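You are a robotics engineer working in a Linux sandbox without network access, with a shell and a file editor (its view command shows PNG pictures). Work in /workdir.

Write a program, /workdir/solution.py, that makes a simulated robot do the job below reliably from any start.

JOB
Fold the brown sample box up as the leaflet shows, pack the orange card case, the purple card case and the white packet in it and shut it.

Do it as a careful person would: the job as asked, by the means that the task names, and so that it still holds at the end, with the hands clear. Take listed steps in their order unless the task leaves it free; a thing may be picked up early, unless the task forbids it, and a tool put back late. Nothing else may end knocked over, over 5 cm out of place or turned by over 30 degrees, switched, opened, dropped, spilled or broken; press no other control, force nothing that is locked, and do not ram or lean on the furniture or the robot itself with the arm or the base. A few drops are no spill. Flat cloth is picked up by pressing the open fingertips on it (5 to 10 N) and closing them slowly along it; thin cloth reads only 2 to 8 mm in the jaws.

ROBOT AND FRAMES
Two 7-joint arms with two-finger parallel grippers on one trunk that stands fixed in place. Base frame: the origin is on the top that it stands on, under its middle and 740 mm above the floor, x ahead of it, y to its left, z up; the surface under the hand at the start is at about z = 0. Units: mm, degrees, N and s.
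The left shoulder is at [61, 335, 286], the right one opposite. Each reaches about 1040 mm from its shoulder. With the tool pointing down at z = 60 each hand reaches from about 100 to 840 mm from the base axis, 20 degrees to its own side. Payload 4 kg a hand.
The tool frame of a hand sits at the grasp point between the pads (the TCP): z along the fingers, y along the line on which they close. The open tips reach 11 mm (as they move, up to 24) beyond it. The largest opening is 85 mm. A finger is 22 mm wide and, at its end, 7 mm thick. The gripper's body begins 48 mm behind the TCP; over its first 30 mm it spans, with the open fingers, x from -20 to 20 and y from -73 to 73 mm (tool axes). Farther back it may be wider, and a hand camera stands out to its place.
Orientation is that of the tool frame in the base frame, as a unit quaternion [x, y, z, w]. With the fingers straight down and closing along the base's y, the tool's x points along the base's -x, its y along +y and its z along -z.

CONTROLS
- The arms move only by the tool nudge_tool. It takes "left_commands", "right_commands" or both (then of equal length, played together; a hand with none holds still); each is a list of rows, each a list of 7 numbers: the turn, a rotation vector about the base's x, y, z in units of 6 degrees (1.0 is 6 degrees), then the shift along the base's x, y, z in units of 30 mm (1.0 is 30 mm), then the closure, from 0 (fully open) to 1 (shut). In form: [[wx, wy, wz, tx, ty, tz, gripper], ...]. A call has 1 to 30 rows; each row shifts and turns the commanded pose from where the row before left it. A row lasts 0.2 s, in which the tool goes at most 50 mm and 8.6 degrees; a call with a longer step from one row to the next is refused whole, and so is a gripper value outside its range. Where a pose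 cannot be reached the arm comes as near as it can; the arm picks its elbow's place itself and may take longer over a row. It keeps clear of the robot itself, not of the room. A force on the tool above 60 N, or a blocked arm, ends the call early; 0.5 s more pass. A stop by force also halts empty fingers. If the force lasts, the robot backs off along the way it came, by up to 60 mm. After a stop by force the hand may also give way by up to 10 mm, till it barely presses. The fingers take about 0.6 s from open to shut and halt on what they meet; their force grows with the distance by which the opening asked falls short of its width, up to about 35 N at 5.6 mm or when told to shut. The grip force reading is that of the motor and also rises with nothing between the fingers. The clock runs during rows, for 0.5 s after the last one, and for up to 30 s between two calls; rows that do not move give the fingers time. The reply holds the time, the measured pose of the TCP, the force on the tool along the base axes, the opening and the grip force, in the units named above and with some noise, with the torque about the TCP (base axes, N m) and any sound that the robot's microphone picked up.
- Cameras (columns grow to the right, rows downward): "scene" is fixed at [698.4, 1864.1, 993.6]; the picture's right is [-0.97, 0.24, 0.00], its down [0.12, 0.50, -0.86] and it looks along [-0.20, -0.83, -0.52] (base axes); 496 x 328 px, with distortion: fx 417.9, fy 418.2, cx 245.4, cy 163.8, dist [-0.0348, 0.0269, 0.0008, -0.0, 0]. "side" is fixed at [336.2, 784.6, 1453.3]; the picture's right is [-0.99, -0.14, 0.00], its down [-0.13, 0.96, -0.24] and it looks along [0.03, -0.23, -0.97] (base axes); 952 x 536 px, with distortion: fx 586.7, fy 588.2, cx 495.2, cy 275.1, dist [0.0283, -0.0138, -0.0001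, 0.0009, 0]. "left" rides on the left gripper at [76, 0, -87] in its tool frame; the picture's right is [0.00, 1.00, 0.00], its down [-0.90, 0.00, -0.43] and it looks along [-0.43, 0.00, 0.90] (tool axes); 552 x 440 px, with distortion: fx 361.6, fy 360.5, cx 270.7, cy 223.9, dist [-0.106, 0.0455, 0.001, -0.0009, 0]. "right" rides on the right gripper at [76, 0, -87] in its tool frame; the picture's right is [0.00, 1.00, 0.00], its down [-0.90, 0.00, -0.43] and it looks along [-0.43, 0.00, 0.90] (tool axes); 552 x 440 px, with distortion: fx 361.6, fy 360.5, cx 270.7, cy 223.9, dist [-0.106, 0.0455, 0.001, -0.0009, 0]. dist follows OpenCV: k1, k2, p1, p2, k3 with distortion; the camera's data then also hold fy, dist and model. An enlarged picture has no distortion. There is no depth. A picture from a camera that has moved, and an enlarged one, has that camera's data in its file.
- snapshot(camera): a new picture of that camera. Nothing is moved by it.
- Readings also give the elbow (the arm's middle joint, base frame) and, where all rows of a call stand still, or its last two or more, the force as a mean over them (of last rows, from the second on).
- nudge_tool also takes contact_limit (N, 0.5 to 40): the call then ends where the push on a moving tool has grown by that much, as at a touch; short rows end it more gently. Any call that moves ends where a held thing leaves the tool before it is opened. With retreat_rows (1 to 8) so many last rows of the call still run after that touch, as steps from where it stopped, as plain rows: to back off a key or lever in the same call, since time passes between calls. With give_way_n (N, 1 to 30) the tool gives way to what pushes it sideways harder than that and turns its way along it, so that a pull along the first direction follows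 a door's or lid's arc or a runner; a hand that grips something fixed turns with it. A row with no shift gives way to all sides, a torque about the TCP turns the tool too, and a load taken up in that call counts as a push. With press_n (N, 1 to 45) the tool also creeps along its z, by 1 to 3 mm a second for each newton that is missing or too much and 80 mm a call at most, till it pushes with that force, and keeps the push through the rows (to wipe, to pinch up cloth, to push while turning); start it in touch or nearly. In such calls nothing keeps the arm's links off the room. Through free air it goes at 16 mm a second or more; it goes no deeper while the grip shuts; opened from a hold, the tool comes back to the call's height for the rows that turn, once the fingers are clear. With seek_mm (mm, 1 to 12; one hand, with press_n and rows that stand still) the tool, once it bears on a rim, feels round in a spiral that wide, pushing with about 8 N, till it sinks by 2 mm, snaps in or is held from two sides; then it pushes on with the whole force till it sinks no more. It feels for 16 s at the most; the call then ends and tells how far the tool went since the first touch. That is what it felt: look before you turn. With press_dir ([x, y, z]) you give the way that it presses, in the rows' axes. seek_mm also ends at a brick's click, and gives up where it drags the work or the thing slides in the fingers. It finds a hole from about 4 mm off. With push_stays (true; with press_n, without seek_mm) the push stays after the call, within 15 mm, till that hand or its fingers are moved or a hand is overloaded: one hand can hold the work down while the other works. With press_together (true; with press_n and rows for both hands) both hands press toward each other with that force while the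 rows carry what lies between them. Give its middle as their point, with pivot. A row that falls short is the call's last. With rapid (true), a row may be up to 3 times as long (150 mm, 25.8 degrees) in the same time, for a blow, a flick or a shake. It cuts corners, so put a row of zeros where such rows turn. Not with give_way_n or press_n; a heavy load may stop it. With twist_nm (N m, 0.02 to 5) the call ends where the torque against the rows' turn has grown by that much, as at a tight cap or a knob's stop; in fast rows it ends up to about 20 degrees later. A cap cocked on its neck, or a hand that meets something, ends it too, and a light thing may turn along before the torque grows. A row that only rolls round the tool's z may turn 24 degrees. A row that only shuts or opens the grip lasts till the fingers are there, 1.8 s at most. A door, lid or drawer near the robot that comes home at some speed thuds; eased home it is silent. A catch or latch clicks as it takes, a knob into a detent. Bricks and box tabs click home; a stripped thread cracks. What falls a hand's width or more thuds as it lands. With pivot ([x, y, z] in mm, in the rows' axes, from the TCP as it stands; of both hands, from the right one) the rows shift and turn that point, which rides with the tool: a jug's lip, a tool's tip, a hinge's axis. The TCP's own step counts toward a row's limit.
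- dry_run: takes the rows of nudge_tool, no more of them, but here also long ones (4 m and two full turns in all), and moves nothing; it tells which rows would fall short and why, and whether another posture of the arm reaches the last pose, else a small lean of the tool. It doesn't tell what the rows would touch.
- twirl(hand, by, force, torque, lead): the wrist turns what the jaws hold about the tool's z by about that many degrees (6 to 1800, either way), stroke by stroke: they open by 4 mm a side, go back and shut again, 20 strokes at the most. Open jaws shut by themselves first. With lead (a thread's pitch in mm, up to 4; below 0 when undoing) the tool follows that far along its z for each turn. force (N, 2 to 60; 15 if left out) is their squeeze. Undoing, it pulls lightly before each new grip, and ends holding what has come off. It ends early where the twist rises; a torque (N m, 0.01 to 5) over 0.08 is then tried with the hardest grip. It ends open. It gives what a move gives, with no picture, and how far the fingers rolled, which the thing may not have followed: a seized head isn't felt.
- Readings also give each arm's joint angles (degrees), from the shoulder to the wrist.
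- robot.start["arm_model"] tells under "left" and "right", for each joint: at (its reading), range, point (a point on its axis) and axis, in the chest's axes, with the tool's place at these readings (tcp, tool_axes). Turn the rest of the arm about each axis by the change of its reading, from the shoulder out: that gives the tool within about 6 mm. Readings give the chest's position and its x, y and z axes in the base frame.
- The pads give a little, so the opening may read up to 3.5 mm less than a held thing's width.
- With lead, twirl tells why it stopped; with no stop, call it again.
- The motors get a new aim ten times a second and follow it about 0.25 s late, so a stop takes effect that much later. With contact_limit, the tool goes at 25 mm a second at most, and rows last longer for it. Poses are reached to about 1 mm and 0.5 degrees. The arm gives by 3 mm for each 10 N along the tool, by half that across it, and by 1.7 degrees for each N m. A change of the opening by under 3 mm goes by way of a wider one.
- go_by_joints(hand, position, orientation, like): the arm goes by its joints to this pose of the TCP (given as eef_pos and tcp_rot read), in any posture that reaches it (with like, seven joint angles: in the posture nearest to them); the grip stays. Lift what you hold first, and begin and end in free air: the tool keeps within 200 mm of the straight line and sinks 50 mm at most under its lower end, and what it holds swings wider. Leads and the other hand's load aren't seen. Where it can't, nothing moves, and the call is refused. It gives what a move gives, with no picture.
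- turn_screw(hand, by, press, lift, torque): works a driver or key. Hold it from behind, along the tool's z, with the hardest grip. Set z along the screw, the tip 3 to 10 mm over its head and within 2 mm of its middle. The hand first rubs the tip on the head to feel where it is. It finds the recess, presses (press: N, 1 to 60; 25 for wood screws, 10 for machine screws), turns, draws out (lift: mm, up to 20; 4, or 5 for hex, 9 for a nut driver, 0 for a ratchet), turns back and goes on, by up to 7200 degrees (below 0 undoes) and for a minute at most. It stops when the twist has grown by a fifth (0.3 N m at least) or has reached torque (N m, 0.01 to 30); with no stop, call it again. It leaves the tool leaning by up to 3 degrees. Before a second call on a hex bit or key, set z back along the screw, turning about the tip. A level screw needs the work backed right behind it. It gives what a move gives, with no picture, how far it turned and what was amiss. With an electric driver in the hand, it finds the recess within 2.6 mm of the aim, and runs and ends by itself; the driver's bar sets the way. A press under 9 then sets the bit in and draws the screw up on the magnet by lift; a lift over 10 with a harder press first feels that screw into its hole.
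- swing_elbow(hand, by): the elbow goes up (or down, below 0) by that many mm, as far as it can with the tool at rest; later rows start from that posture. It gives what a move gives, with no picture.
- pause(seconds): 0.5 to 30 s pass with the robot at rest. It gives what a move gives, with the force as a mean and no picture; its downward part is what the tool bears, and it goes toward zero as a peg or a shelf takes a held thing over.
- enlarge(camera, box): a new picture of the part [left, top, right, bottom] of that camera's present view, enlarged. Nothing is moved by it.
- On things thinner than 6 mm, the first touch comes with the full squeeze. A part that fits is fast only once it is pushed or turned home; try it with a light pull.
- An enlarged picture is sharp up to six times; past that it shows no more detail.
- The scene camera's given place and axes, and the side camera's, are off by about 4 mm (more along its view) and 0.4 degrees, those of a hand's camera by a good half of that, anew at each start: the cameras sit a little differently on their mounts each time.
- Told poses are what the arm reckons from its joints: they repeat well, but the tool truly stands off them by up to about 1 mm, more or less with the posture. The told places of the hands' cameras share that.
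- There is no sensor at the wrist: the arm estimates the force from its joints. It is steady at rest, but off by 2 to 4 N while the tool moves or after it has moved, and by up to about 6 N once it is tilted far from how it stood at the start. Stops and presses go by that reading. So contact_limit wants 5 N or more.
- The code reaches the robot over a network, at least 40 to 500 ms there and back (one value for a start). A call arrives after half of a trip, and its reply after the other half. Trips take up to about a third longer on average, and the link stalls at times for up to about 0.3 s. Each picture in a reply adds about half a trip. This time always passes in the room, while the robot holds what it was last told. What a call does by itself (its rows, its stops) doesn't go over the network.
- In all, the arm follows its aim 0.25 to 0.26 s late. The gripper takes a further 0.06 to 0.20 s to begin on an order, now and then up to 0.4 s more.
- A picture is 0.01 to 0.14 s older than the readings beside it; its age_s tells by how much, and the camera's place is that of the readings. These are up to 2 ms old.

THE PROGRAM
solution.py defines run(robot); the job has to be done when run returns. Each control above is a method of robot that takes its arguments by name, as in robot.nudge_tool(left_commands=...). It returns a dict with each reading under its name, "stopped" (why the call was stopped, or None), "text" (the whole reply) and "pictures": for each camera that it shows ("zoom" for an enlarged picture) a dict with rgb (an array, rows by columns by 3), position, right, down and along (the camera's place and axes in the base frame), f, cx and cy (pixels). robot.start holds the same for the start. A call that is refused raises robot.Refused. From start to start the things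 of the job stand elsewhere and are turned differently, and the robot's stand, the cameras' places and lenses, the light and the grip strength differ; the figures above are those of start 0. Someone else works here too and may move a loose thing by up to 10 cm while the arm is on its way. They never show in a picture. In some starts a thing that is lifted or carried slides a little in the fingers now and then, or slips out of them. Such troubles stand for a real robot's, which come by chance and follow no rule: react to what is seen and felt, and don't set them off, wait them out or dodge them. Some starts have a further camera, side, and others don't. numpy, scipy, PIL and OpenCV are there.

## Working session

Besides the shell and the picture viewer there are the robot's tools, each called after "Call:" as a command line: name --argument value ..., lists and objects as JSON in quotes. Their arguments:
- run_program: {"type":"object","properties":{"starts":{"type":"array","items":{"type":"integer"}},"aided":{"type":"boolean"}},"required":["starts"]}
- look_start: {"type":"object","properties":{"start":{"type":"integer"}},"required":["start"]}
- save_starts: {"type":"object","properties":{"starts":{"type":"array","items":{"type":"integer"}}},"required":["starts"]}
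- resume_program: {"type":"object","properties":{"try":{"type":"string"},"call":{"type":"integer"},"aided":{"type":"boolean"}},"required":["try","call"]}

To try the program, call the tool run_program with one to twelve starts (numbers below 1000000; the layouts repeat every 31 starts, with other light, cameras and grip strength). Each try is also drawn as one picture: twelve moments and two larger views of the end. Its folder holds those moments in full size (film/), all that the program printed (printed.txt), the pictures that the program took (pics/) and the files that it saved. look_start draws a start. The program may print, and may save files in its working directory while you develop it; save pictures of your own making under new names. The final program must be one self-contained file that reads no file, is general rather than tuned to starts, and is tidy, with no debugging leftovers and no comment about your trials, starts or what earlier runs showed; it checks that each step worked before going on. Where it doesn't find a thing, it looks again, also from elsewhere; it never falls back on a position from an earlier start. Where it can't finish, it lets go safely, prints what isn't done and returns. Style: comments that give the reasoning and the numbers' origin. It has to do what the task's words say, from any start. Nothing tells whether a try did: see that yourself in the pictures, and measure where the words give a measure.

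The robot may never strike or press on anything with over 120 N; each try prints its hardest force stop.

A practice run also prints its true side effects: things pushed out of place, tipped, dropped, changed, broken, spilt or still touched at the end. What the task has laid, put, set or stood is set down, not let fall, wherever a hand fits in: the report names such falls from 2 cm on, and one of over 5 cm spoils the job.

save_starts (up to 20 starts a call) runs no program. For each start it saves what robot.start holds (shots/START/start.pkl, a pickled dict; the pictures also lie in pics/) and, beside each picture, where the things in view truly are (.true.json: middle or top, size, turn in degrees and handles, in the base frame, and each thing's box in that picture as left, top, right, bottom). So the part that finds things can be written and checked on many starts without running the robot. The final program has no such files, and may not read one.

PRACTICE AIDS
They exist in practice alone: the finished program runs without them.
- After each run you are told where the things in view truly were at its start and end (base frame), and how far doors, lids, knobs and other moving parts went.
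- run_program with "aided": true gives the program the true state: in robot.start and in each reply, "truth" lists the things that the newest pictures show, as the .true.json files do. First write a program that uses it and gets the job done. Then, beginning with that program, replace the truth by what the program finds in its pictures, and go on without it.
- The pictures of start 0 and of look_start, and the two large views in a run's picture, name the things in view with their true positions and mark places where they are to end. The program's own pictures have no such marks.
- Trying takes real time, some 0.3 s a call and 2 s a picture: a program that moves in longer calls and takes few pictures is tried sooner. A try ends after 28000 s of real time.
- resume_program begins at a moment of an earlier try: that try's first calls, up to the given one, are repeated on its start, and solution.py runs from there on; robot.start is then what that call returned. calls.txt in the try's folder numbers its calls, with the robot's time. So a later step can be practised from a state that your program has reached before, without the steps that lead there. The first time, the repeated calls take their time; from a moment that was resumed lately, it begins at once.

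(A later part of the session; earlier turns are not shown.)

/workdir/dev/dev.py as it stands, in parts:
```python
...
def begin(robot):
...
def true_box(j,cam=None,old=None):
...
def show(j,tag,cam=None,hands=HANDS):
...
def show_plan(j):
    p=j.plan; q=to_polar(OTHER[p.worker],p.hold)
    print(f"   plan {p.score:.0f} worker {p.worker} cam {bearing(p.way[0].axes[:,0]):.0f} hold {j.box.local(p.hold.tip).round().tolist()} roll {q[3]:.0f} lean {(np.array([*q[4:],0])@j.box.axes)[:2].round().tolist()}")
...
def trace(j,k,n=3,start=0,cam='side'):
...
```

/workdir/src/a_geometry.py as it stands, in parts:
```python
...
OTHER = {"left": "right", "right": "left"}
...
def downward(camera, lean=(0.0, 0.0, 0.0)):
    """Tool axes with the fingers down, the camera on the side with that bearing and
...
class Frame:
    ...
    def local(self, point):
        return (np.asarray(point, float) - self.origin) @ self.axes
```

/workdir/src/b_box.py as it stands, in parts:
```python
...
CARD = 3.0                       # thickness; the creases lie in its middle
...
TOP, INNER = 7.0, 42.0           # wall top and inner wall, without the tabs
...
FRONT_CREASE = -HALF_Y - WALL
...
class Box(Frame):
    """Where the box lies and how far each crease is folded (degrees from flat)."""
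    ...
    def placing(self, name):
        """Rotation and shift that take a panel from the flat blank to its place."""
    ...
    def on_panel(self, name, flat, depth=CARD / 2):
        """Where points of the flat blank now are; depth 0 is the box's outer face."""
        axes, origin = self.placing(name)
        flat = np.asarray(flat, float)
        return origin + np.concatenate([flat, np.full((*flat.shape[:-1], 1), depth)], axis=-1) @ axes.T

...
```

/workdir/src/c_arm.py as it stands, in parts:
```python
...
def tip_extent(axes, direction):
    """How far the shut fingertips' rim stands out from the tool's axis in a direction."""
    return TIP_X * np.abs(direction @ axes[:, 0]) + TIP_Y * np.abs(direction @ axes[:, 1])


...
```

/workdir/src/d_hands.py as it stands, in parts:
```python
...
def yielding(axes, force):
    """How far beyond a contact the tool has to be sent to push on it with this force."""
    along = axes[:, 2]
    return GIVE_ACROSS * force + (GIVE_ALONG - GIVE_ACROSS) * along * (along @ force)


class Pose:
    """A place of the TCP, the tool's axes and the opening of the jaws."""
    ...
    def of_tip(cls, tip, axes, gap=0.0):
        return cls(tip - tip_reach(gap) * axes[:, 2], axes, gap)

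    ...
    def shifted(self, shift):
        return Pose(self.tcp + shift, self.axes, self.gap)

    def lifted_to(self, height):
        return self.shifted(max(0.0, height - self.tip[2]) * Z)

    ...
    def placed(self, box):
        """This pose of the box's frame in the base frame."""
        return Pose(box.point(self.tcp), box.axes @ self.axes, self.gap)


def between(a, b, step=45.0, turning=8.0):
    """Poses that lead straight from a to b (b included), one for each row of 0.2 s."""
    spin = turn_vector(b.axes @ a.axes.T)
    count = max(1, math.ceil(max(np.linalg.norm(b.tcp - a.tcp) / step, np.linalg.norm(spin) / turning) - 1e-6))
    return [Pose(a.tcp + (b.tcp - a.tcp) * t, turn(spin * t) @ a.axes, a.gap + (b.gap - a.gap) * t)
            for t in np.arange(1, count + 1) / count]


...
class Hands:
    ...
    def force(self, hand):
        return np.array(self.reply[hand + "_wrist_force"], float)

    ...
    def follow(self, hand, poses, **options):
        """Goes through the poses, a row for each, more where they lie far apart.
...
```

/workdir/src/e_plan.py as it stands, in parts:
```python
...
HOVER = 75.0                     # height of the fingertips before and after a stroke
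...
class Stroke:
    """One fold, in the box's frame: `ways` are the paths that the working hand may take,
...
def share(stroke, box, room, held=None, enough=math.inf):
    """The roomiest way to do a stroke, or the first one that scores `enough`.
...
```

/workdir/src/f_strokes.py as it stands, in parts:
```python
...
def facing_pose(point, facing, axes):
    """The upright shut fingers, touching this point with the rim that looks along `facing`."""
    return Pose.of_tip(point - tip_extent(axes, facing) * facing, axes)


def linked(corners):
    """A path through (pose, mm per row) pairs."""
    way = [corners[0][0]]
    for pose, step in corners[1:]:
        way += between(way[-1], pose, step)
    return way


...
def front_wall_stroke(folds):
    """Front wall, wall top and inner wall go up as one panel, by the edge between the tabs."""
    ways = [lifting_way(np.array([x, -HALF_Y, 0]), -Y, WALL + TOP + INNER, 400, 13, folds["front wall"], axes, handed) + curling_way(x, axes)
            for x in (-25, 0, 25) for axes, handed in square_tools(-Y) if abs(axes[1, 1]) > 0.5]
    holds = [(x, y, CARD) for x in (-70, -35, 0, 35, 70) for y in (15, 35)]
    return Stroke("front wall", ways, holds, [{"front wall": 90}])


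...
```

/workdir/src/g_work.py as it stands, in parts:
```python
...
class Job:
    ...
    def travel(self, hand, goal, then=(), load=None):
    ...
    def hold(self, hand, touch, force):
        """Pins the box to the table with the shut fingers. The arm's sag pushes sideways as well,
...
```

```bash
cd /workdir && cat src/f_tmove.py src/h_view.py src/i_room.py; cat dev/dev.py; cat dev/e14.py; cat b.sh l.sh
```

```text
# ---------------------------------------------------------------- where to put things

ROOMY = 12.0                     # a stroke with this score leaves enough margin for the arms' sway
BLANK = Box(0, 0, 0).cloud()     # the flat blank: the fingers work all round it
BLANK_MIDDLE = np.array([0.0, 60.0, 0.0])


def tipped_tools(leans):
    """Tools that close along a frame's x and lean in the plane of their pads."""
    return [(downward(camera, lean * Y), 0.3 * abs(lean)) for camera in (90, -90) for lean in leans]


def best_grip(hand, grips, frames, room, gap):
    """Of grips (pose in a thing's frame, awkwardness), the roomiest for a thing that takes all
    these frames in turn. Returns its score and the grip."""
    tcp = np.array([[frame.point(grip.tcp) for frame in frames] for grip, _ in grips])
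    axes = np.array([[frame.axes @ grip.axes for frame in frames] for grip, _ in grips])
    balls, slack = arm_shape(hand, tcp, axes, gap)
    slack = slack.reshape(len(grips), -1).min(axis=1)
    if slack.max() < 0:
        return slack.max(), None
    free = np.minimum(np.minimum(slack, AMPLE), room.gaps(balls).reshape(len(grips), -1).min(axis=1))
    scores = np.where(free > 0, free - np.array([awkward for _, awkward in grips]) * np.minimum(free / AMPLE + 0.1, 1), free)
    return scores.max(), grips[scores.argmax()][0]


def wall_grips(box):
    """The pads on a standing side, low enough to hold it and with the knuckles above it."""
    return [(Pose.of_tip(np.array([s * HALF_X, y, 16.0]), axes), awkward + 0.03 * abs(y))
            for side, s in SIDES.items() if box.folds[side + " side"] > 40
            for y in (-30, 0, 30) for axes, awkward in tipped_tools((0, -18, 18, -32, 32))]


def item_grips(item):
    return [(Pose.of_tip((5 + tip_extent(axes, Z)) * Z, axes, item.size[0]), awkward)
            for axes, awkward in tipped_tools((0, -15, 15, -30, 30))]


def sliding(box, target, bow, count):
    """The box's places on its way to the target; its middle swings aside by the vector `bow`."""
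    start, end = box.point(BLANK_MIDDLE), target.point(BLANK_MIDDLE)
    places = []
    for t in np.linspace(0, 1, count + 1):
        yaw = box.yaw + wrap(target.yaw - box.yaw) * t
        middle = start + (end - start) * t + bow * sin(180 * t)
        places.append(box.at(*(middle - turn(yaw * Z) @ BLANK_MIDDLE)[:2], yaw))
    return places


def slide_plan(box, target, room):
    """How to slide the box there by a side: (hand, grip, bow), or None."""
    grips = wall_grips(box)
    for bow in [0 * X] + [size * level(side) for size in (40, 90) for side in range(0, 360, 45)] if grips else []:
        places = sliding(box, target, bow, 8)
        clear = np.array([room.floor_gaps(place.cloud()).min() for place in places])
        inside = -outside(np.array([place.point(BLANK_MIDDLE) for place in places]), room.table)
        if np.all(clear >= np.minimum(clear[0] - 3, 20) + (clear[0] < 0) * np.linspace(0, -clear[0], 9)) and inside.min() > min(inside[0] - 1, 100):
            score, grip, hand = max(((*best_grip(hand, grips, places, room, 40), hand) for hand in HANDS), key=lambda plan: plan[0])
            return (hand, grip, bow) if score > 3 else None
    return None


def distance_to(points, frames):
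    """How far points are from the flat blank in any of these frames."""
    return gaps(as_balls(points * (1, 1, 0))[:, None], as_balls(np.vstack([frame.point(BLANK) for frame in frames])))


def in_the_way(item, frames, margin):
    return distance_to(item.balls()[:, :3], frames).min() < margin + 10


def work_place(box, upcoming, room, items):
    """Where the most of the upcoming (stroke, folds) can be done one after the other.
    Returns the box there and the plan to slide it, or None."""
    chance = np.random.default_rng(1)
    floor = np.vstack([Box(0, 0, 0).outline(name) for name in ("floor", "lid")])
    places = []
    for x, y, yaw in chance.uniform((120, -480, -125), (700, 480, 125), (25000, 3)):
        place = box.at(x, y, wrap(box.yaw + yaw))
        if outside(place.point(floor), room.table).max() < -12 and outside(place.point(BLANK), room.table).max() < 12:
            if room.floor_gaps(place.point(BLANK)).min() > 25:
                cost = np.linalg.norm(place.origin - box.origin) / 60 + abs(yaw) / 20 + 2 * sum(in_the_way(item, [place], 45) for item in items)
                places.append((cost, place))
        if len(places) == 500:
            break
    best, found = 0.0, None
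    for cost, place in sorted(places, key=lambda entry: entry[0]):
        def worth(count, least):
            return 100 * count + min(least, 2 * ROOMY) - cost if least >= ROOMY else min(count, 1) * least

        count, least, plan = 0, AMPLE, None
        for stroke, folds in upcoming:
            if worth(len(upcoming), least) <= best:
                break
            score = share(stroke, place.folded(folds), room, enough=2 * ROOMY).score
            if score < ROOMY and (count or score <= best):
                break
            plan = plan or slide_plan(box, place, room)
            if plan is None:
                break
            count, least = count + 1, min(least, score)
            if worth(count, least) > best:
                best, found = worth(count, least), (place, plan)
    return found


def parking_place(item, hand, room, frames, others):
    """A free spot to which this hand can take an item, clear of the blank in all the frames.
    Returns a score, the item there and the grip."""
    spots = grid(np.arange(-100, 900, 35), np.arange(-900, 901, 35)).reshape(-1, 3)
    reach = np.linalg.norm((spots - SHOULDER[hand])[:, :2], axis=1)
    spots = spots[(outside(spots, room.table) < -75) & (room.floor_gaps(spots) > 100) & (reach > 300) & (reach < 690)]
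    if not len(spots):
        return -1, None, None
    free = distance_to(spots, frames) - 105
    for other in others:
        free = np.minimum(free, np.linalg.norm(spots - other.origin, axis=1) - 125)
    spots = spots[free > 0]
    for spot in spots[np.argsort(np.linalg.norm(spots - item.origin, axis=1))][:60]:
        swing = bearing(spot - SHOULDER[hand]) - bearing(item.origin - SHOULDER[hand])
        for twist in (0, -45, 45):
            parked = Item(item.name, *spot[:2], item.yaw + swing + twist)
            score, grip = best_grip(hand, item_grips(item), [item, parked], room, FULL_GAP)
            if score > ROOMY / 2:
                return score - np.linalg.norm(spot - item.origin) / 30 + 100, parked, grip
    return -1, None, None

# ---------------------------------------------------------------- pictures

class View:
    """A picture with its camera, the colours in it, and the part that the robot hides."""

    def __init__(self, picture, robot_balls):
        self.rgb = np.asarray(picture["rgb"])[..., :3]
        self.position = np.array(picture["position"], float)
        self.axes = np.array([picture["right"], picture["down"], picture["along"]], float)
        self.focus = np.array([picture["f"], picture.get("fy") or picture["f"]], float)
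        self.centre = np.array([picture["cx"], picture["cy"]], float)
        self.lens = np.array(picture.get("dist") if picture.get("dist") is not None else np.zeros(5), float)
        self.size = np.array(self.rgb.shape[1::-1])

        # Logarithms turn light and colour cast into offsets, and the blue table gives those.
        # Relative to it, warmth is 0.45 on white, 1.0 on the card and above 1.2 on orange;
        # green is below -0.3 on purple and near 0 on everything else but orange.
        self.smooth = cv2.GaussianBlur(self.rgb.astype(np.float32), (0, 0), 0.7)
        red, green, blue = np.moveaxis(np.log(self.smooth + 3), -1, 0)
        colours = np.stack([red - blue, green - (red + blue) / 2, (red + green + blue) / 3])
        table = (colours[0] < -0.2) & (np.abs(colours[1] - 0.02) < 0.08) & (colours[2] > 3.4)
        reference = np.median(colours[:, table], axis=1) if table.mean() > 0.01 else np.array([-0.4, 0.02, 4.4])
        self.warmth, self.green, self.light = colours - reference[:, None, None]

        self.hidden = np.zeros(self.warmth.shape, np.uint8)
        for ball in robot_balls:
            self.hide(ball)
        self.hidden = self.hidden > 0
        self.blue = (np.abs(self.warmth) < 0.2) & (np.abs(self.green) < 0.09) & (self.light > -1.0)
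        self.brown = (self.warmth > 0.8) & (self.warmth < 1.55) & (np.abs(self.green - 0.06) < 0.09) & (self.light > -1.3)
        self.white = (np.abs(self.warmth - 0.47) < 0.17) & (np.abs(self.green) < 0.08) & (self.light > 0.35)

    def hide(self, ball):
        toward = ball[:3] - self.position
        distance = np.linalg.norm(toward)
        if distance > ball[3] + 15 and toward @ self.axes[2] > 0:
            side = unit(np.cross(toward, self.axes[1]))
            ring = np.outer(cos(np.arange(0, 360, 20)), side) + np.outer(sin(np.arange(0, 360, 20)), np.cross(unit(toward), side))
            self.paint(self.hidden, ball[:3] + ring * ball[3] * distance / math.sqrt(distance ** 2 - ball[3] ** 2))

    def paint(self, canvas, outline, value=1):
        cv2.fillPoly(canvas, [np.round(self.pixels(outline) * 8).astype(np.int32)], value, shift=3)

    def pixels(self, points):
        seen = (np.asarray(points, float) - self.position) @ self.axes.T
        x, y = np.moveaxis(np.clip(seen[..., :2] / np.maximum(seen[..., 2:], 1.0), -20, 20), -1, 0)
        k1, k2, p1, p2, k3 = self.lens
        square = np.minimum(x * x + y * y, 1.5)     # the lens model holds inside the picture only
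        scale = 1 + square * (k1 + square * (k2 + square * k3))
        bent = np.stack([x * scale + 2 * p1 * x * y + p2 * (square + 2 * x * x),
                         y * scale + 2 * p2 * x * y + p1 * (square + 2 * y * y)], axis=-1)
        return bent * self.focus + self.centre

    def on_level(self, pixels, height):
        """Where the rays through these pixels meet a level plane."""
        matrix = np.array([[self.focus[0], 0, self.centre[0]], [0, self.focus[1], self.centre[1]], [0, 0, 1]])
        flat = cv2.undistortPoints(np.asarray(pixels, float).reshape(-1, 1, 2), matrix, self.lens).reshape(-1, 2)
        rays = np.column_stack([flat, np.ones(len(flat))]) @ self.axes
        return self.position + rays * ((height - self.position[2]) / np.minimum(rays[:, 2:], -1e-3))

    def sample(self, image, pixels, outside=0.0):
        """An image's values at these pixels."""
        flat = np.asarray(pixels, np.float32).reshape(-1, 2)
        padded = np.resize(flat, (len(flat) // 1000 + 1, 1000, 2))      # remap wants a modest 2-d array
        values = cv2.remap(np.asarray(image, np.float32), padded, None, cv2.INTER_LINEAR,
                           borderMode=cv2.BORDER_CONSTANT, borderValue=outside)
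        return values.ravel()[:len(flat)].reshape(np.shape(pixels)[:-1])

    def evidence(self, mask, points):
        """1 where the mask covers a point's picture, -1 where not, 0 where it is not seen."""
        return self.sample((2.0 * mask - 1) * ~self.hidden, self.pixels(points))


# ---------------------------------------------------------------- finding the room

LEAFLET_HALF_WIDTH, LEAFLET_DEPTH, LEAFLET_RUN, LEAFLET_HEIGHT = 210.0, 193.0, 135.0, 265.0


def best_run(values):
    """The stretch of a sequence with the largest sum."""
    sums = np.concatenate([[0], np.cumsum(values)])
    end = np.argmax(sums - np.minimum.accumulate(sums))
    return np.argmin(sums[:end + 1]), end


def find_table(views):
    """The rectangle that holds the most blue and the least floor and wall. Returns its edges as
    rows of outward normal and offset, the two long ones first, or None."""
    cell = 8.0
    ticks = np.arange(-1500, 1500, cell)
    blue, beyond = 0, 0
    for view in views:
        # Card, paper and the robot may hide the table; they speak neither for nor against it.
        things = cv2.dilate((view.brown | view.white | view.hidden).astype(np.uint8), np.ones((5, 5), np.uint8)) > 0
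        pixels = view.pixels(grid(ticks, ticks))
        blue = np.maximum(blue, view.sample(view.blue & ~view.hidden, pixels))
        beyond = np.maximum(beyond, view.sample(~view.blue & ~things, pixels))
    if blue.sum() * cell ** 2 < 1e5:
        return None
    evidence = np.where(blue > 0.5, 1.0, -0.02 - beyond).astype(np.float32)

    def fit(yaw):
        middle = -ticks[0] / cell
        turned = cv2.warpAffine(evidence, cv2.getRotationMatrix2D((middle, middle), yaw, 1), evidence.shape, borderValue=-0.02)
        rows = best_run(np.maximum(turned, 0).sum(1) - 10)
        for _ in range(3):
            columns = best_run(turned[slice(*rows)].sum(0))
            rows = best_run(turned[:, slice(*columns)].sum(1))
        (left, right), (low, high) = (ticks[0] + (np.array(run) - 0.5) * cell for run in (columns, rows))
        edges = np.column_stack([level(yaw + np.array([0, 180, 90, 270])), [right, -left, high, -low]])
        return turned[slice(*rows), slice(*columns)].sum(), edges if right - left < high - low else edges[[2, 3, 0, 1]]

    return max(map(fit, np.arange(0, 90, 0.75)), key=lambda result: result[0])[1]


def find_leaflet(views, table):
    """The leaflet is a white, printed board that leans back. Its frame: origin at the middle of
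    its lower edge, y to the back. Returns the frame and how well it fits (0 to 1)."""
    def board(xs, ups):
        return np.array([(x * LEAFLET_HALF_WIDTH, up * LEAFLET_RUN, up * LEAFLET_HEIGHT) for x in xs for up in ups])

    inside = board(np.linspace(-0.94, 0.94, 9), np.linspace(0.04, 0.96, 6))
    around = np.vstack([board((-1.08, 1.08), np.linspace(0.1, 0.9, 6)), board(np.linspace(-0.9, 0.9, 9), (1.08,)),
                        [(x, -15, 0) for x in np.linspace(-190, 190, 9)]])
    papers = []
    for view in views:
        reach = max(3, round(75 * view.focus[0] / np.linalg.norm(view.position)))
        closed = cv2.morphologyEx(view.white.astype(np.uint8), cv2.MORPH_CLOSE, cv2.getStructuringElement(cv2.MORPH_ELLIPSE, (reach, reach)))
        printed = cv2.dilate((view.brown & (closed > 0)).astype(np.uint8), np.ones((2 * reach, 2 * reach), np.uint8))
        papers.append((2.0 * (closed & printed) - 1) * ~view.hidden)

    def fit(places):
        frames = turn(np.outer(places[:, 2], Z))
        points = (places * (1, 1, 0))[:, None] + np.vstack([inside, around]) @ frames.transpose(0, 2, 1)
        total = 0
        for view, paper in zip(views, papers):
            values = view.sample(paper, view.pixels(points))
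            squarely = dot(unit(view.position - points[:, 0]), frames @ unit((0, -LEAFLET_HEIGHT, LEAFLET_RUN)))
            in_front = np.clip(squarely / 0.4, 0, 1)
            total = total + in_front * (2 * values[:, :len(inside)].mean(1) - values[:, len(inside):].mean(1)) / 3
        return total / len(views)

    # It stands toward the back of the table and is read from the front, whichever edge that is.
    spots = grid(*[np.arange(-1300, 1300, 20)] * 2).reshape(-1, 3)
    depths = table[:, 3] - spots @ table[:, :3].T
    places = np.vstack([spots[(depths.min(1) > 0) & (depths[:, edge] < 400)] + (0, 0, bearing(table[edge]) - 90 + askew)
                        for edge in (0, 1) for askew in range(-48, 49, 8)])
    best = places[fit(places).argmax()]
    for step in (12, 6, 3):
        places = best + np.stack(np.meshgrid(*[np.arange(-2, 3)] * 3), axis=-1).reshape(-1, 3) * (step, step, step / 4)
        best = places[fit(places).argmax()]
    return Frame(*best), fit(best[None])[0]


def leaflet_solid(frame):
    slope = unit((0, -LEAFLET_HEIGHT, LEAFLET_RUN))
    faces = [(X, LEAFLET_HALF_WIDTH), (-X, LEAFLET_HALF_WIDTH), (Y, LEAFLET_DEPTH), (Z, LEAFLET_HEIGHT), (slope, 0), (-Y, 0)]
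    return np.array([[*(frame.axes @ normal), offset + frame.axes @ normal @ frame.origin] for normal, offset in faces])


# ---- development only
import builtins, os, pickle, time
def print(*a):
    with open('log.txt','a') as f: builtins.print(*a,file=f)
SH={'left side':'LS','right side':'RS','left front ear':'LFE','right front ear':'RFE','left back ear':'LBE','right back ear':'RBE','front wall':'FW','wall top':'WT','inner wall':'IW','back wall':'BW','lid':'LID','left lid wing':'LW','right lid wing':'RW','lid flap':'FL'}
LAST={}; NCALL=[0]; JOB=[None]
_call=Hands.call
def call(self,name,**k):
    save_state(); NCALL[0]+=1
    r=_call(self,name,**k)
    if 'left_elbow' in r:
        with open('elbows.txt','a') as f:
            for h in HANDS: builtins.print(h,*r[h+'_eef_pos'],*r[h+'_tcp_rot'],*r[h+'_elbow'],*r[h+'_joint angles'],file=f)
    for l in r['text'].splitlines():
        if any(w in l for w in('sound','heard','click','thud','short','stopped','leant','out of reach')): print('   TEXT',NCALL[0],l[:200])
    return r
Hands.call=call
def save_state():
    j=JOB[0]
    if j is None: return
    os.makedirs('state',exist_ok=True)
    def plain(o):
        if isinstance(o,(Pose,Frame,Room)) or type(o).__name__ in('Item','Share'): return {'__c':type(o).__name__,**{k:plain(v) for k,v in o.__dict__.items()}}
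        if isinstance(o,dict): return {k:plain(v) for k,v in o.items()}
        if isinstance(o,(list,tuple)): return type(o)(plain(v) for v in o)
        return o
    d={k:plain(v) for k,v in j.__dict__.items() if k not in('hands','eyes')}
    pickle.dump((NCALL[0],plain(j.hands.aim),d),open('state/%d.pkl'%NCALL[0],'wb'))
def begin(robot):
    j=Job(robot); JOB[0]=j
    if RESUME:
        def back(o):
            if isinstance(o,dict) and '__c' in o:
                x=object.__new__(globals()[o['__c']]); x.__dict__.update({k:back(v) for k,v in o.items() if k!='__c'}); return x
            if isinstance(o,dict): return {k:back(v) for k,v in o.items()}
            if isinstance(o,(list,tuple)): return type(o)(back(v) for v in o)
            return o
        NCALL[0],aim,d=pickle.loads(RESUME); j.hands.aim=back(aim); j.__dict__.update(back(d))
    return j
def truth(j,cam=None):
    r=j.hands.call('snapshot',camera=cam) if cam else j.hands.reply
    return {t['name']:t for t in r.get('truth',[])}
def true_box(j,cam=None,old=None):
    T=truth(j,cam); b=T.get('brown sample box')
    if not b: return old
    folds=dict(old.folds) if old else {}
    folds.update({k:T['brown sample box '+k]['now'] for k in SH if 'brown sample box '+k in T})
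    B=Box(*b['centre'][:2],b['yaw'],folds); A=[[0,0]];P=[b['centre'][:2]]
    PIV={'left side':(-121.5,0),'right side':(121.5,0),'front wall':(0,-71.5),'back wall':(0,71.5)}
    for k,q in PIV.items():
        if 'brown sample box '+k in T: A.append(q); P.append(T['brown sample box '+k]['pivot'][:2])
    if len(A)>2 and b['tilt']<3:
        A=np.array(A,float);P=np.array(P,float);a=A-A.mean(0);p=P-P.mean(0)
        yaw=math.degrees(math.atan2((a[:,0]*p[:,1]-a[:,1]*p[:,0]).sum(),(a*p).sum()))
        yaw=b['yaw']+np.clip(wrap(yaw-b['yaw']),-.5,.5)
        B=Box(*(P.mean(0)-turn(yaw*Z)[:2,:2]@A.mean(0)),yaw,folds)
    B.tilt=b['tilt']
    return B
def show(j,tag,cam=None,hands=HANDS):
    B=true_box(j,cam); H=j.hands
    o=f"[{NCALL[0]}] {tag}"+(f" t={H.reply['clock']:.0f}" if cam else '')
    if B:
        o+=(f" box {B.origin[:2].round(1).tolist()} y{B.yaw:.1f}" if cam else f" d{j.box.local(B.origin)[:2].round(1).tolist()} {wrap(B.yaw-j.box.yaw):.1f}")+(f" TILT{B.tilt}" if B.tilt else '')+' '+' '.join(f'{SH[k]}={v:.0f}' for k,v in B.folds.items() if (abs(v)>=1.5 if cam else abs(v-LAST.get(k,0))>=.7))
        LAST.update(B.folds)
    F=j.box
    for h in hands:
        m=H.measured(h)
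        o+=f" | {h[0]} {F.local(m.tip).round(1).tolist()} f{(H.force(h)@F.axes).round().astype(int).tolist()}"+(f" g{m.gap:.1f}" if m.gap>.5 else '')
    print(o); save_state()
def show_plan(j):
    p=j.plan; q=to_polar(OTHER[p.worker],p.hold)
    print(f"   plan {p.score:.0f} worker {p.worker} cam {bearing(p.way[0].axes[:,0]):.0f} hold {j.box.local(p.hold.tip).round().tolist()} roll {q[3]:.0f} lean {(np.array([*q[4:],0])@j.box.axes)[:2].round().tolist()}")
def raw_start(j):
    for h in HANDS:
        a=to_polar(h,j.hands.aim[h]); b=a.copy(); b[3]=np.clip(b[3],-60,60)
        j.hands.follow(h,[Pose(p,R,0) for p,R in zip(*from_polar(h,np.linspace(a,b,16)))])
def trace(j,k,n=3,start=0,cam='side'):
    plan=share(k,j.box,j.room,j.held); j.plan=plan; show_plan(j)
    way=[p.placed(j.box) for p in plan.way]
    j.hold(OTHER[plan.worker],plan.hold,k.press); j.travel(plan.worker,way[0])
    if not j.held: j.hold(OTHER[plan.worker],plan.hold,k.press)
    show(j,'ready',cam); way=way[1:]
    if start: j.hands.follow(plan.worker,way[:start]); show(j,str(start),hands=[plan.worker])
    for i in range(start,len(way),n):
        r=j.hands.follow(plan.worker,way[i:i+n]); show(j,f"{i+n} aim {j.box.local(way[i:i+n][-1].tip).round(1).tolist()} {r or ''}",hands=[plan.worker])
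def true_items(j):
    for k,t in truth(j).items():
        if k in SIZES: j.items[k]=Item(k,*t['centre'][:2],t['yaw'],3.*(t['foot_top_z'][0]>2))
def true_start(j):
    H=j.hands; balls=np.vstack([H.shape(h) for h in HANDS]+[MAST_BALLS])
    V=[View(H.robot.start['pictures'][c],balls) for c in('scene','side') if c in H.robot.start['pictures']]
    T=find_table(V); F,q=find_leaflet(V,T); wall=max(T[:2],key=lambda e:e[:3]@F.axes[:,1])
    j.room=Room(T,[-wall[None]+(0,0,0,10),leaflet_solid(F)])
    j.box=true_box(j); true_items(j); raw_start(j)
def upcoming(j,first):
    folds=dict(j.box.folds); L=[]
    for make,after in STEPS[first:]:
        L.append((make(folds),dict(folds))); folds.update(after)
    return L
def step(j,i,cam='side'):
    k=STEPS[i][0](j.box.folds)
    r=j.perform(k); show_plan(j); show(j,f'{k.name} {r}',cam); j.box=true_box(j,None,j.box.folded(STEPS[i][1]))
def run(robot):
    import traceback
    try: main(robot)
    except Exception: print(traceback.format_exc()[-900:])
def main(robot):
    j=begin(robot); j.box=true_box(j,'side',j.box)
    trace(j,front_wall_stroke(j.box.folds),2,34); j.box=true_box(j,'side',j.box)
    trace(j,roll_stroke(j.box.folds),2,2); show(j,'end','side')
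#!/bin/bash
# build solution.py from src/, dev/dev.py and one experiment: b.sh exp.py [runprefix call]
cd /workdir
python3 - "$@" <<'P'
import sys,glob
st=None
if len(sys.argv)>2: st=open(glob.glob(f'runs/{sys.argv[2]}*')[0]+f'/state/{sys.argv[3]}.pkl','rb').read()
src=''.join(open(f).read() for f in sorted(glob.glob('src/*.py')))
open('solution.py','w').write(f'RESUME={st!r}\n'+src+open('dev/dev.py').read()+open(sys.argv[1]).read())
P
python3 -m py_compile solution.py
#!/bin/bash
# l.sh [lines] [runprefix]
n=${2:-$(ls /workdir/runs | tail -1 | cut -d_ -f1)}
for d in /workdir/runs/${n}*; do echo "== $(basename $d)"; tail -${1:-60} $d/log.txt 2>/dev/null; tail -8 $d/printed.txt; done
```

```bash
cd /workdir && ls; ls runs 2>/dev/null | tail -5; ls tries 2>/dev/null | tail
```

```text
__pycache__
b.sh
dev
l.sh
pics
runs
shots
solution.py
src
start0
tmp
tools
026_start26
027_start26
028_start26
029_start26
030_start26
```

```bash
cd /workdir && cat > dev/e15.py <<'E'
def on_inner(x, wall, roll, radius):
    top=min(roll-10,90)
    box = Box(0, 0, 0, {"front wall": wall, "wall top": top, "inner wall": roll-top})
    return box.on_panel("inner wall", (x, FRONT_CREASE - TOP - radius), 0), -box.placing("inner wall")[0][:, 2]
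def curling_way(x, axes):
    half=tip_extent(axes,Y)
    way = []
    for wall, roll, radius in np.vstack([np.linspace((83, 28, 35), (98, 34, 34), 3), np.linspace((98, 42, 36), (98, 50, 42), 2)]):
        face, outward = on_inner(x, wall, roll, radius)
        way.append(facing_pose(face + yielding(axes, -9 * outward), Y, axes))
    def over(wall,roll,force):
        return Pose.of_tip(on_inner(x,wall,roll,42.5)[0]+yielding(axes,np.array(force,float)),axes)
    way+=between(way[-1],over(98,50,(0,5,-10)),4)+[over(98,50,(0,5,-10))]
    way+=[over(w,r,(0,-2,-10)) for w,r in ((94,54),(90,58),(86,62),(86,70),(86,78),(86,86),(86,94))]
    for roll in np.arange(102,191,8):
        face,outward=on_inner(x,86+4*np.clip((roll-140)/40,0,1),roll,42.5-half)
        way.append(facing_pose(face+yielding(axes,-11*outward),-Y,axes))
    way+=[way[-1]]*2
    return way+between(way[-1],way[-1].shifted(20*Y+5*Z),6)+between(way[-1].shifted(20*Y+5*Z),way[-1].shifted(20*Y).lifted_to(HOVER),20)
def main(robot):
    j=begin(robot); j.box=true_box(j,'side',j.box)
    trace(j,front_wall_stroke(j.box.folds),2,34); show(j,'end','side')
E
./b.sh dev/e15.py 029 83
```

```text
(no output)
```

Call:
resume_program --try "029_start26" --call 83 --aided true

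```text
start 26: the program ran to its end; ended at 212 s after 29 calls; force stops 5, the hardest at 76 N; side effects: samples back is still touched; picture: runs/031_start26/film.png
truly, at the start (base frame, mm): brown sample box middle [218.0, 77.0, 2.0], turned 172.0 degrees; orange card case middle [474.0, -4.0, 9.0], turned -36.0 degrees; brown sample box inside top [218.0, 75.0, 3.0], turned 172.0 degrees; purple card case middle [364.0, -264.0, 9.0], turned -152.0 degrees; white packet middle [483.0, -217.0, 10.0], turned -101.0 degrees; brown sample box left front ear middle [374.0, 152.0, 2.0], turned to -0.0 degrees (shut 90.0, open 0.0); brown sample box left side middle [361.0, 56.0, 2.0], turned to 0.0 degrees (shut 90.0, open 0.0); brown sample box left back ear middle [347.0, -36.0, 2.0], turned to 0.0 degrees (shut 90.0, open 0.0); brown sample box front wall middle [231.0, 170.0, 2.0], turned to -0.0 degrees (shut 90.0, open 0.0); brown sample box wall top middle [235.0, 196.0, 2.0], turned to -0.0 degrees (shut 90.0, open 0.0); brown sample box inner wall middle [239.0, 221.0, 2.0], turned to -0.0 degrees (shut 90.0, open 0.0); brown sample box left lid wing middle [324.0, -127.0, 2.0], turned to 0.0 degrees (shut 90.0, open 0.0); brown sample box back wall middle [204.0, -16.0, 2.0], turned to -0.0 degrees (shut 90.0, open 0.0); brown sample box lid flap middle [179.0, -188.0, 2.0], turned to 0.0 degrees (shut 90.0, open 0.0); brown sample box lid middle [191.0, -104.0, 2.0], turned to -0.0 degrees (shut 90.0, open 0.0); brown sample box right front ear middle [89.0, 194.0, 2.0], turned to -0.0 degrees (shut 90.0, open 0.0)
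truly, at the end (base frame, mm): brown sample box middle [429.0, -51.0, 2.0], turned 172.0 degrees; orange card case middle [704.0, -236.0, 9.0], turned -66.0 degrees; brown sample box inside top [429.0, -53.0, 3.0], turned 172.0 degrees; purple card case middle [354.0, -480.0, 9.0], turned 169.0 degrees; white packet middle [494.0, -515.0, 10.0], turned -139.0 degrees; brown sample box left back ear middle [546.0, -161.0, 22.0], turned to -6.8 degrees (shut 90.0, open 0.0); brown sample box inner wall middle [440.0, 30.0, 63.0], turned to 31.4 degrees (shut 90.0, open 0.0); brown sample box back wall middle [417.0, -144.0, 2.0], turned to -0.0 degrees (shut 90.0, open 0.0); brown sample box left side middle [556.0, -68.0, 23.0], turned to 73.5 degrees (shut 90.0, open 0.0); brown sample box wall top middle [442.0, 44.0, 43.0], turned to 40.4 degrees (shut 90.0, open 0.0); brown sample box front wall middle [440.0, 32.0, 21.0], turned to 56.8 degrees (shut 90.0, open 0.0); brown sample box right front ear middle [341.0, 33.0, 29.0], turned to 83.7 degrees (shut 90.0, open 0.0); brown sample box left lid wing middle [537.0, -253.0, 2.0], turned to 0.1 degrees (shut 90.0, open 0.0); brown sample box right side middle [304.0, -34.0, 24.0], turned to 78.6 degrees (shut 90.0, open 0.0); brown sample box lid middle [405.0, -233.0, 2.0], turned to 0.0 degrees (shut 90.0, open 0.0); brown sample box right back ear middle [283.0, -124.0, 22.0], turned to -21.4 degrees (shut 90.0, open 0.0)
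truly, parts that move: brown sample box left front ear turns from 90 (shut) to 0 (open) degrees: -0 at the start, -0 to 137.7 on the way, 79.7 at the end; brown sample box left side turns from 90 (shut) to 0 (open) degrees: 0 at the start, 0 to 87.7 on the way, 73.5 at the end; brown sample box left back ear turns from 90 (shut) to 0 (open) degrees: 0 at the start, -6.9 to 0 on the way, -6.8 at the end; brown sample box front wall turns from 90 (shut) to 0 (open) degrees: -0 at the start, -0 to 100.5 on the way, 56.8 at the end; brown sample box wall top turns from 90 (shut) to 0 (open) degrees: -0 at the start, -0 to 73.9 on the way, 40.4 at the end; brown sample box inner wall turns from 90 (shut) to 0 (open) degrees: -0 at the start, -0 to 43.8 on the way, 31.4 at the end; brown sample box left lid wing turns from 90 (shut) to 0 (open) degrees: 0 at the start, 0 to 0.1 on the way, 0.1 at the end; brown sample box back wall turns from 90 (shut) to 0 (open) degrees: -0 at the start, -0 to 0.2 on the way, -0 at the end
```

```bash
cd /workdir && ./l.sh 60
```

```text
== 031_start26
   plan 31 worker left cam -175 hold [-70.0, 35.0, 6.0] roll 6 lean [2.0, 14.0]
[90] ready t=182 box [429.2, -89.4] y175.0 LS=66 LFE=80 LBE=-7 RS=77 RFE=81 | l [25.2, -180.4, 75.3] f[1, -2, 0] | r [-69.3, 35.2, 4.9] f[1, -1, 35]
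[92] 34 d[1.2, 2.3] 0.7 FW=69 WT=10 IW=9 RFE=83 | l [24.3, -95.7, 88.0] f[1, -4, 5]
[93] 36 aim [25.0, -77.3, 88.5]  d[1.2, 2.3] 0.7 FW=81 LFE=85 RFE=87 | l [24.1, -77.8, 90.4] f[0, -5, 4]
[94] 38 aim [25.0, -52.4, 81.5]  d[1.2, 2.3] 0.7 FW=95 WT=13 IW=11 LFE=102 RFE=114 | l [23.8, -51.5, 85.9] f[0, -3, 10]
[95] 40 aim [25.0, -36.1, 73.2]  d[1.2, 2.3] 0.7 FW=99 WT=26 IW=14 LFE=114 RFE=142 | l [23.8, -36.5, 75.9] f[2, -2, 7]
[96] 42 aim [25.0, -24.5, 71.2]  d[1.2, 2.3] 0.7 FW=100 WT=36 LFE=123 RFE=151 | l [23.8, -26.9, 71.3] f[0, -4, 4]
[97] 44 aim [25.0, -21.1, 70.9]  d[1.2, 2.3] 0.7 WT=37 | l [23.9, -23.3, 71.6] f[0, -4, 5]
[98] 46 aim [25.0, -32.5, 71.4]  d[1.2, 2.3] 0.7 FW=99 WT=36 IW=11 LFE=118 RFE=142 | l [24.7, -31.2, 73.2] f[2, -1, 6]
[99] 48 aim [25.0, -32.1, 65.4]  d[1.2, 2.3] 0.7 WT=42 IW=12 LS=68 LFE=121 RFE=141 | l [24.3, -30.4, 68.1] f[1, 0, 8]
[100] 50 aim [25.0, -27.6, 52.4]  d[1.2, 2.3] 0.7 WT=54 IW=13 LS=73 LFE=132 RFE=145 | l [24.0, -25.7, 58.5] f[3, -1, 13]
[101] 52 aim [25.0, -26.4, 39.4]  d[1.2, 2.3] 0.7 IW=16 LS=74 LFE=134 RFE=147 | l [24.3, -25.0, 56.3] f[8, -7, 33]
[102] 54 aim [25.0, -31.0, 29.9]  d[1.2, 2.3] 0.7 WT=53 IW=19 LS=75 LFE=136 RFE=146 | l [24.3, -25.0, 54.9] f[11, -4, 45]
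[103] 56 aim [25.0, -37.9, 21.7]  d[1.0, 2.3] 0.7 IW=22 LS=76 LFE=138 RFE=144 | l [24.1, -24.8, 53.7] f[11, 1, 54]
   TEXT 104 stopped in row 2 (left hand): the force on the tool passed its limit at 62 N (the readings are from after the stop); the commanded pose is now the measured one
[104] 58 aim [25.0, -46.4, 15.1] stopped in row 2 (left hand): the force on the tool passed its limit at 62 N (the readings are from after the stop); the commanded pose is now the measured one d[1.2, 2.3] 0.7 FW=98 WT=54 IW=18 LS=75 LFE=131 RFE=138 | l [24.2, -25.9, 56.9] f[0, -5, 10]
   TEXT 105 stopped in row 3 (left hand): the force on the tool passed its limit at 74 N (the readings are from after the stop); the commanded pose is now the measured one
[105] 60 aim [25.0, -56.1, 11.1] stopped in row 3 (left hand): the force on the tool passed its limit at 74 N (the readings are from after the stop); the commanded pose is now the measured one d[1.2, 2.5] 0.7 FW=97 WT=49 IW=23 LFE=126 RFE=132 | l [23.8, -26.5, 58.1] f[2, -6, 10]
   TEXT 106 stopped in row 3 (left hand): the force on the tool passed its limit at 74 N (the readings are from after the stop); the commanded pose is now the measured one
[106] 62 aim [25.0, -66.1, 10.4] stopped in row 3 (left hand): the force on the tool passed its limit at 74 N (the readings are from after the stop); the commanded pose is now the measured one d[1.2, 2.5] 0.7 FW=96 WT=45 IW=27 LFE=121 RFE=125 | l [23.7, -27.9, 58.4] f[1, -5, 10]
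   TEXT 107 stopped in row 3 (left hand): the force on the tool passed its limit at 76 N (the readings are from after the stop); the commanded pose is now the measured one
[107] 64 aim [25.0, -71.0, 11.3] stopped in row 3 (left hand): the force on the tool passed its limit at 76 N (the readings are from after the stop); the commanded pose is now the measured one d[1.5, 3.7] 1.0 FW=94 WT=47 IW=28 LS=78 LFE=115 RS=78 RFE=116 | l [20.8, -32.8, 57.9] f[1, -3, 7]
   TEXT 108 stopped in row 3 (left hand): the force on the tool passed its limit at 60 N (the readings are from after the stop); the commanded pose is now the measured one
[108] 66 aim [25.0, -66.0, 12.5] stopped in row 3 (left hand): the force on the tool passed its limit at 60 N (the readings are from after the stop); the commanded pose is now the measured one d[1.2, 2.1] 0.9 FW=84 WT=74 IW=32 LS=88 LFE=96 RS=88 RFE=100 | l [20.8, -41.4, 46.8] f[1, 0, 7]
[109] 68 aim [25.0, -56.0, 15.0]  d[3.9, -38.0] -2.4 FW=76 WT=60 IW=44 LS=84 LFE=87 RS=84 RFE=87 | l [24.6, -57.4, 11.9] f[-1, 1, 1]
[110] 70 aim [25.0, -51.0, 35.9]  d[3.9, -38.0] -2.4 FW=57 WT=40 IW=31 LS=74 LFE=80 RS=79 RFE=84 | l [25.7, -53.0, 32.4] f[0, 0, 0]
[111] 72 aim [25.0, -51.0, 75.0]  d[3.9, -38.0] -2.4  | l [25.3, -53.2, 72.3] f[1, 0, -1]
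[112] end t=211 box [429.4, -51.0] y172.4 FW=57 WT=40 IW=31 LS=74 LFE=80 LBE=-7 RS=79 RFE=84 | l [25.3, -53.2, 72.3] f[1, 0, -1] | r [-68.3, 36.8, 5.9] f[0, 1, 1]
```

```bash
cd /workdir && cat > dev/e16.py <<'E'
def on_inner(x, wall, roll, radius):
    top=min(roll-10,90)
    box = Box(0, 0, 0, {"front wall": wall, "wall top": top, "inner wall": roll-top})
    return box.on_panel("inner wall", (x, FRONT_CREASE - TOP - radius), 0), -box.placing("inner wall")[0][:, 2]
def rolling_way(x,wall,roll,camera):
    def over(wall,direction,force,lean):
        axes=downward(camera,-lean*Y)
        return Pose.of_tip(on_inner(x,wall,direction-wall,42.5)[0]+yielding(axes,np.array(force,float)),axes)
    d0=wall+roll
    first=over(wall,d0,(0,0,0),15)
    way=linked([(first.shifted(25*Z),0),(first.shifted(4*Z),12),(over(wall,d0,(0,2,-14),15),4)])
    for d in np.arange(d0+8,181,8):
        way.append(over(np.interp(d,(d0+15,150),(wall,80)),d,(0,np.interp(d,(d0,150,180),(5,2,-2)),np.interp(d,(d0,140),(-14,-10))),np.interp(d,(120,170),(15,0))))
    axes=downward(camera); half=tip_extent(axes,Y)
    for d in np.arange(188,281,8):
        w=np.interp(d,(200,260),(80,90))
        face,outward=on_inner(x,w,d-w,42.5-np.interp(d,(188,220),(half,5)))
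        way.append(facing_pose(face+yielding(axes,-11*outward),-Y,axes))
    way+=[way[-1]]*2
    return way+between(way[-1],way[-1].shifted(20*Y+5*Z),6)+between(way[-1].shifted(20*Y+5*Z),way[-1].shifted(20*Y).lifted_to(HOVER),20)
def roll2(folds):
    roll = folds["wall top"] + folds["inner wall"]
    ways = [rolling_way(x, folds["front wall"], roll, camera) for x in (-25, 0, 25) for camera in (90, -90)]
    holds = [(x, y, CARD) for x in (-70, -35, 0, 35, 70) for y in (15, 35,55)]
    return Stroke("inner wall", ways, holds, [{"front wall": 90}])
def trace2(j,k,n=3,start=0,cam='side',limit=35):
    plan=share(k,j.box,j.room,j.held); j.plan=plan; show_plan(j)
    way=[p.placed(j.box) for p in plan.way]
    j.hold(OTHER[plan.worker],plan.hold,k.press); j.travel(plan.worker,way[0])
    if not j.held: j.hold(OTHER[plan.worker],plan.hold,k.press)
    show(j,'ready',cam); way=way[1:]
    if start: j.hands.follow(plan.worker,way[:start]); show(j,str(start),hands=[plan.worker])
    for i in range(start,len(way),n):
        r=j.hands.follow(plan.worker,way[i:i+n]); show(j,f"{i+n} aim {j.box.local(way[i:i+n][-1].tip).round(1).tolist()} {(r or '')[:30]}",hands=[plan.worker])
        if r or np.linalg.norm(j.hands.force(plan.worker))>limit: break
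def main(robot):
    j=begin(robot); H=j.hands
    a=H.aim['left']; Yb=j.box.axes[:,1]
    H.follow('left',linked([(a,0),(a.shifted(18*Z-5*Yb),8),(a.shifted(35*Z-35*Yb),10),(a.shifted(60*Z-60*Yb),20)])[1:])
    j.box=true_box(j,'side',j.box)
    trace2(j,roll2(j.box.folds),2,2); show(j,'end','side')
E
./b.sh dev/e16.py 031 100
```

```text
(no output)
```

Call:
resume_program --try "031_start26" --call 100 --aided true

```text
start 26: the program ran to its end; ended at 224 s after 21 calls; force stops 0; side effects: samples is still touched; samples inner is still touched; picture: runs/032_start26/film.png
truly, at the start (base frame, mm): brown sample box middle [218.0, 77.0, 2.0], turned 172.0 degrees; orange card case middle [474.0, -4.0, 9.0], turned -36.0 degrees; brown sample box inside top [218.0, 75.0, 3.0], turned 172.0 degrees; purple card case middle [364.0, -264.0, 9.0], turned -152.0 degrees; white packet middle [483.0, -217.0, 10.0], turned -101.0 degrees; brown sample box left front ear middle [374.0, 152.0, 2.0], turned to -0.0 degrees (shut 90.0, open 0.0); brown sample box left side middle [361.0, 56.0, 2.0], turned to 0.0 degrees (shut 90.0, open 0.0); brown sample box left back ear middle [347.0, -36.0, 2.0], turned to 0.0 degrees (shut 90.0, open 0.0); brown sample box front wall middle [231.0, 170.0, 2.0], turned to -0.0 degrees (shut 90.0, open 0.0); brown sample box wall top middle [235.0, 196.0, 2.0], turned to -0.0 degrees (shut 90.0, open 0.0); brown sample box inner wall middle [239.0, 221.0, 2.0], turned to -0.0 degrees (shut 90.0, open 0.0); brown sample box left lid wing middle [324.0, -127.0, 2.0], turned to 0.0 degrees (shut 90.0, open 0.0); brown sample box back wall middle [204.0, -16.0, 2.0], turned to -0.0 degrees (shut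 90.0, open 0.0); brown sample box lid flap middle [179.0, -188.0, 2.0], turned to 0.0 degrees (shut 90.0, open 0.0); brown sample box lid middle [191.0, -104.0, 2.0], turned to -0.0 degrees (shut 90.0, open 0.0); brown sample box right front ear middle [89.0, 194.0, 2.0], turned to -0.0 degrees (shut 90.0, open 0.0)
truly, at the end (base frame, mm): brown sample box middle [429.0, -91.0, 1.0], turned 176.0 degrees; orange card case middle [704.0, -236.0, 9.0], turned -66.0 degrees; brown sample box inside top [429.0, -93.0, 3.0], turned 176.0 degrees; purple card case middle [354.0, -480.0, 9.0], turned 169.0 degrees; white packet middle [494.0, -515.0, 10.0], turned -139.0 degrees; brown sample box inner wall middle [432.0, -45.0, 43.0], turned to 14.8 degrees (shut 90.0, open 0.0); brown sample box wall top middle [434.0, -20.0, 47.0], turned to 89.2 degrees (shut 90.0, open 0.0); brown sample box left back ear middle [545.0, -194.0, 24.0], turned to -6.8 degrees (shut 90.0, open 0.0); brown sample box front wall middle [434.0, -18.0, 24.0], turned to 85.9 degrees (shut 90.0, open 0.0); brown sample box left side middle [549.0, -101.0, 24.0], turned to 91.9 degrees (shut 90.0, open 0.0); brown sample box right front ear middle [341.0, -21.0, 24.0], turned to 99.5 degrees (shut 90.0, open 0.0); brown sample box back wall middle [421.0, -185.0, 2.0], turned to 0.2 degrees (shut 90.0, open 0.0); brown sample box right side middle [308.0, -82.0, 24.0], turned to 90.6 degrees (shut 90.0, open 0.0); brown sample box left front ear middle [527.0, -39.0, 23.0], turned to 108.4 degrees (shut 90.0, open 0.0); brown sample box left lid wing middle [548.0, -287.0, 2.0], turned to 0.1 degrees (shut 90.0, open 0.0); brown sample box lid middle [414.0, -274.0, 2.0], turned to -0.0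 degrees (shut 90.0, open 0.0)
truly, parts that move: brown sample box left front ear turns from 90 (shut) to 0 (open) degrees: -0 at the start, -0 to 132 on the way, 108.4 at the end; brown sample box left side turns from 90 (shut) to 0 (open) degrees: 0 at the start, 0 to 91.9 on the way, 91.9 at the end; brown sample box left back ear turns from 90 (shut) to 0 (open) degrees: 0 at the start, -6.9 to 0 on the way, -6.8 at the end; brown sample box front wall turns from 90 (shut) to 0 (open) degrees: -0 at the start, -0 to 100.5 on the way, 85.9 at the end; brown sample box wall top turns from 90 (shut) to 0 (open) degrees: -0 at the start, -0 to 90.2 on the way, 89.2 at the end; brown sample box inner wall turns from 90 (shut) to 0 (open) degrees: -0 at the start, -0 to 14.8 on the way, 14.8 at the end; brown sample box left lid wing turns from 90 (shut) to 0 (open) degrees: 0 at the start, 0 to 0.1 on the way, 0.1 at the end; brown sample box back wall turns from 90 (shut) to 0 (open) degrees: -0 at the start, -0 to 0.2 on the way, 0.2 at the end
```

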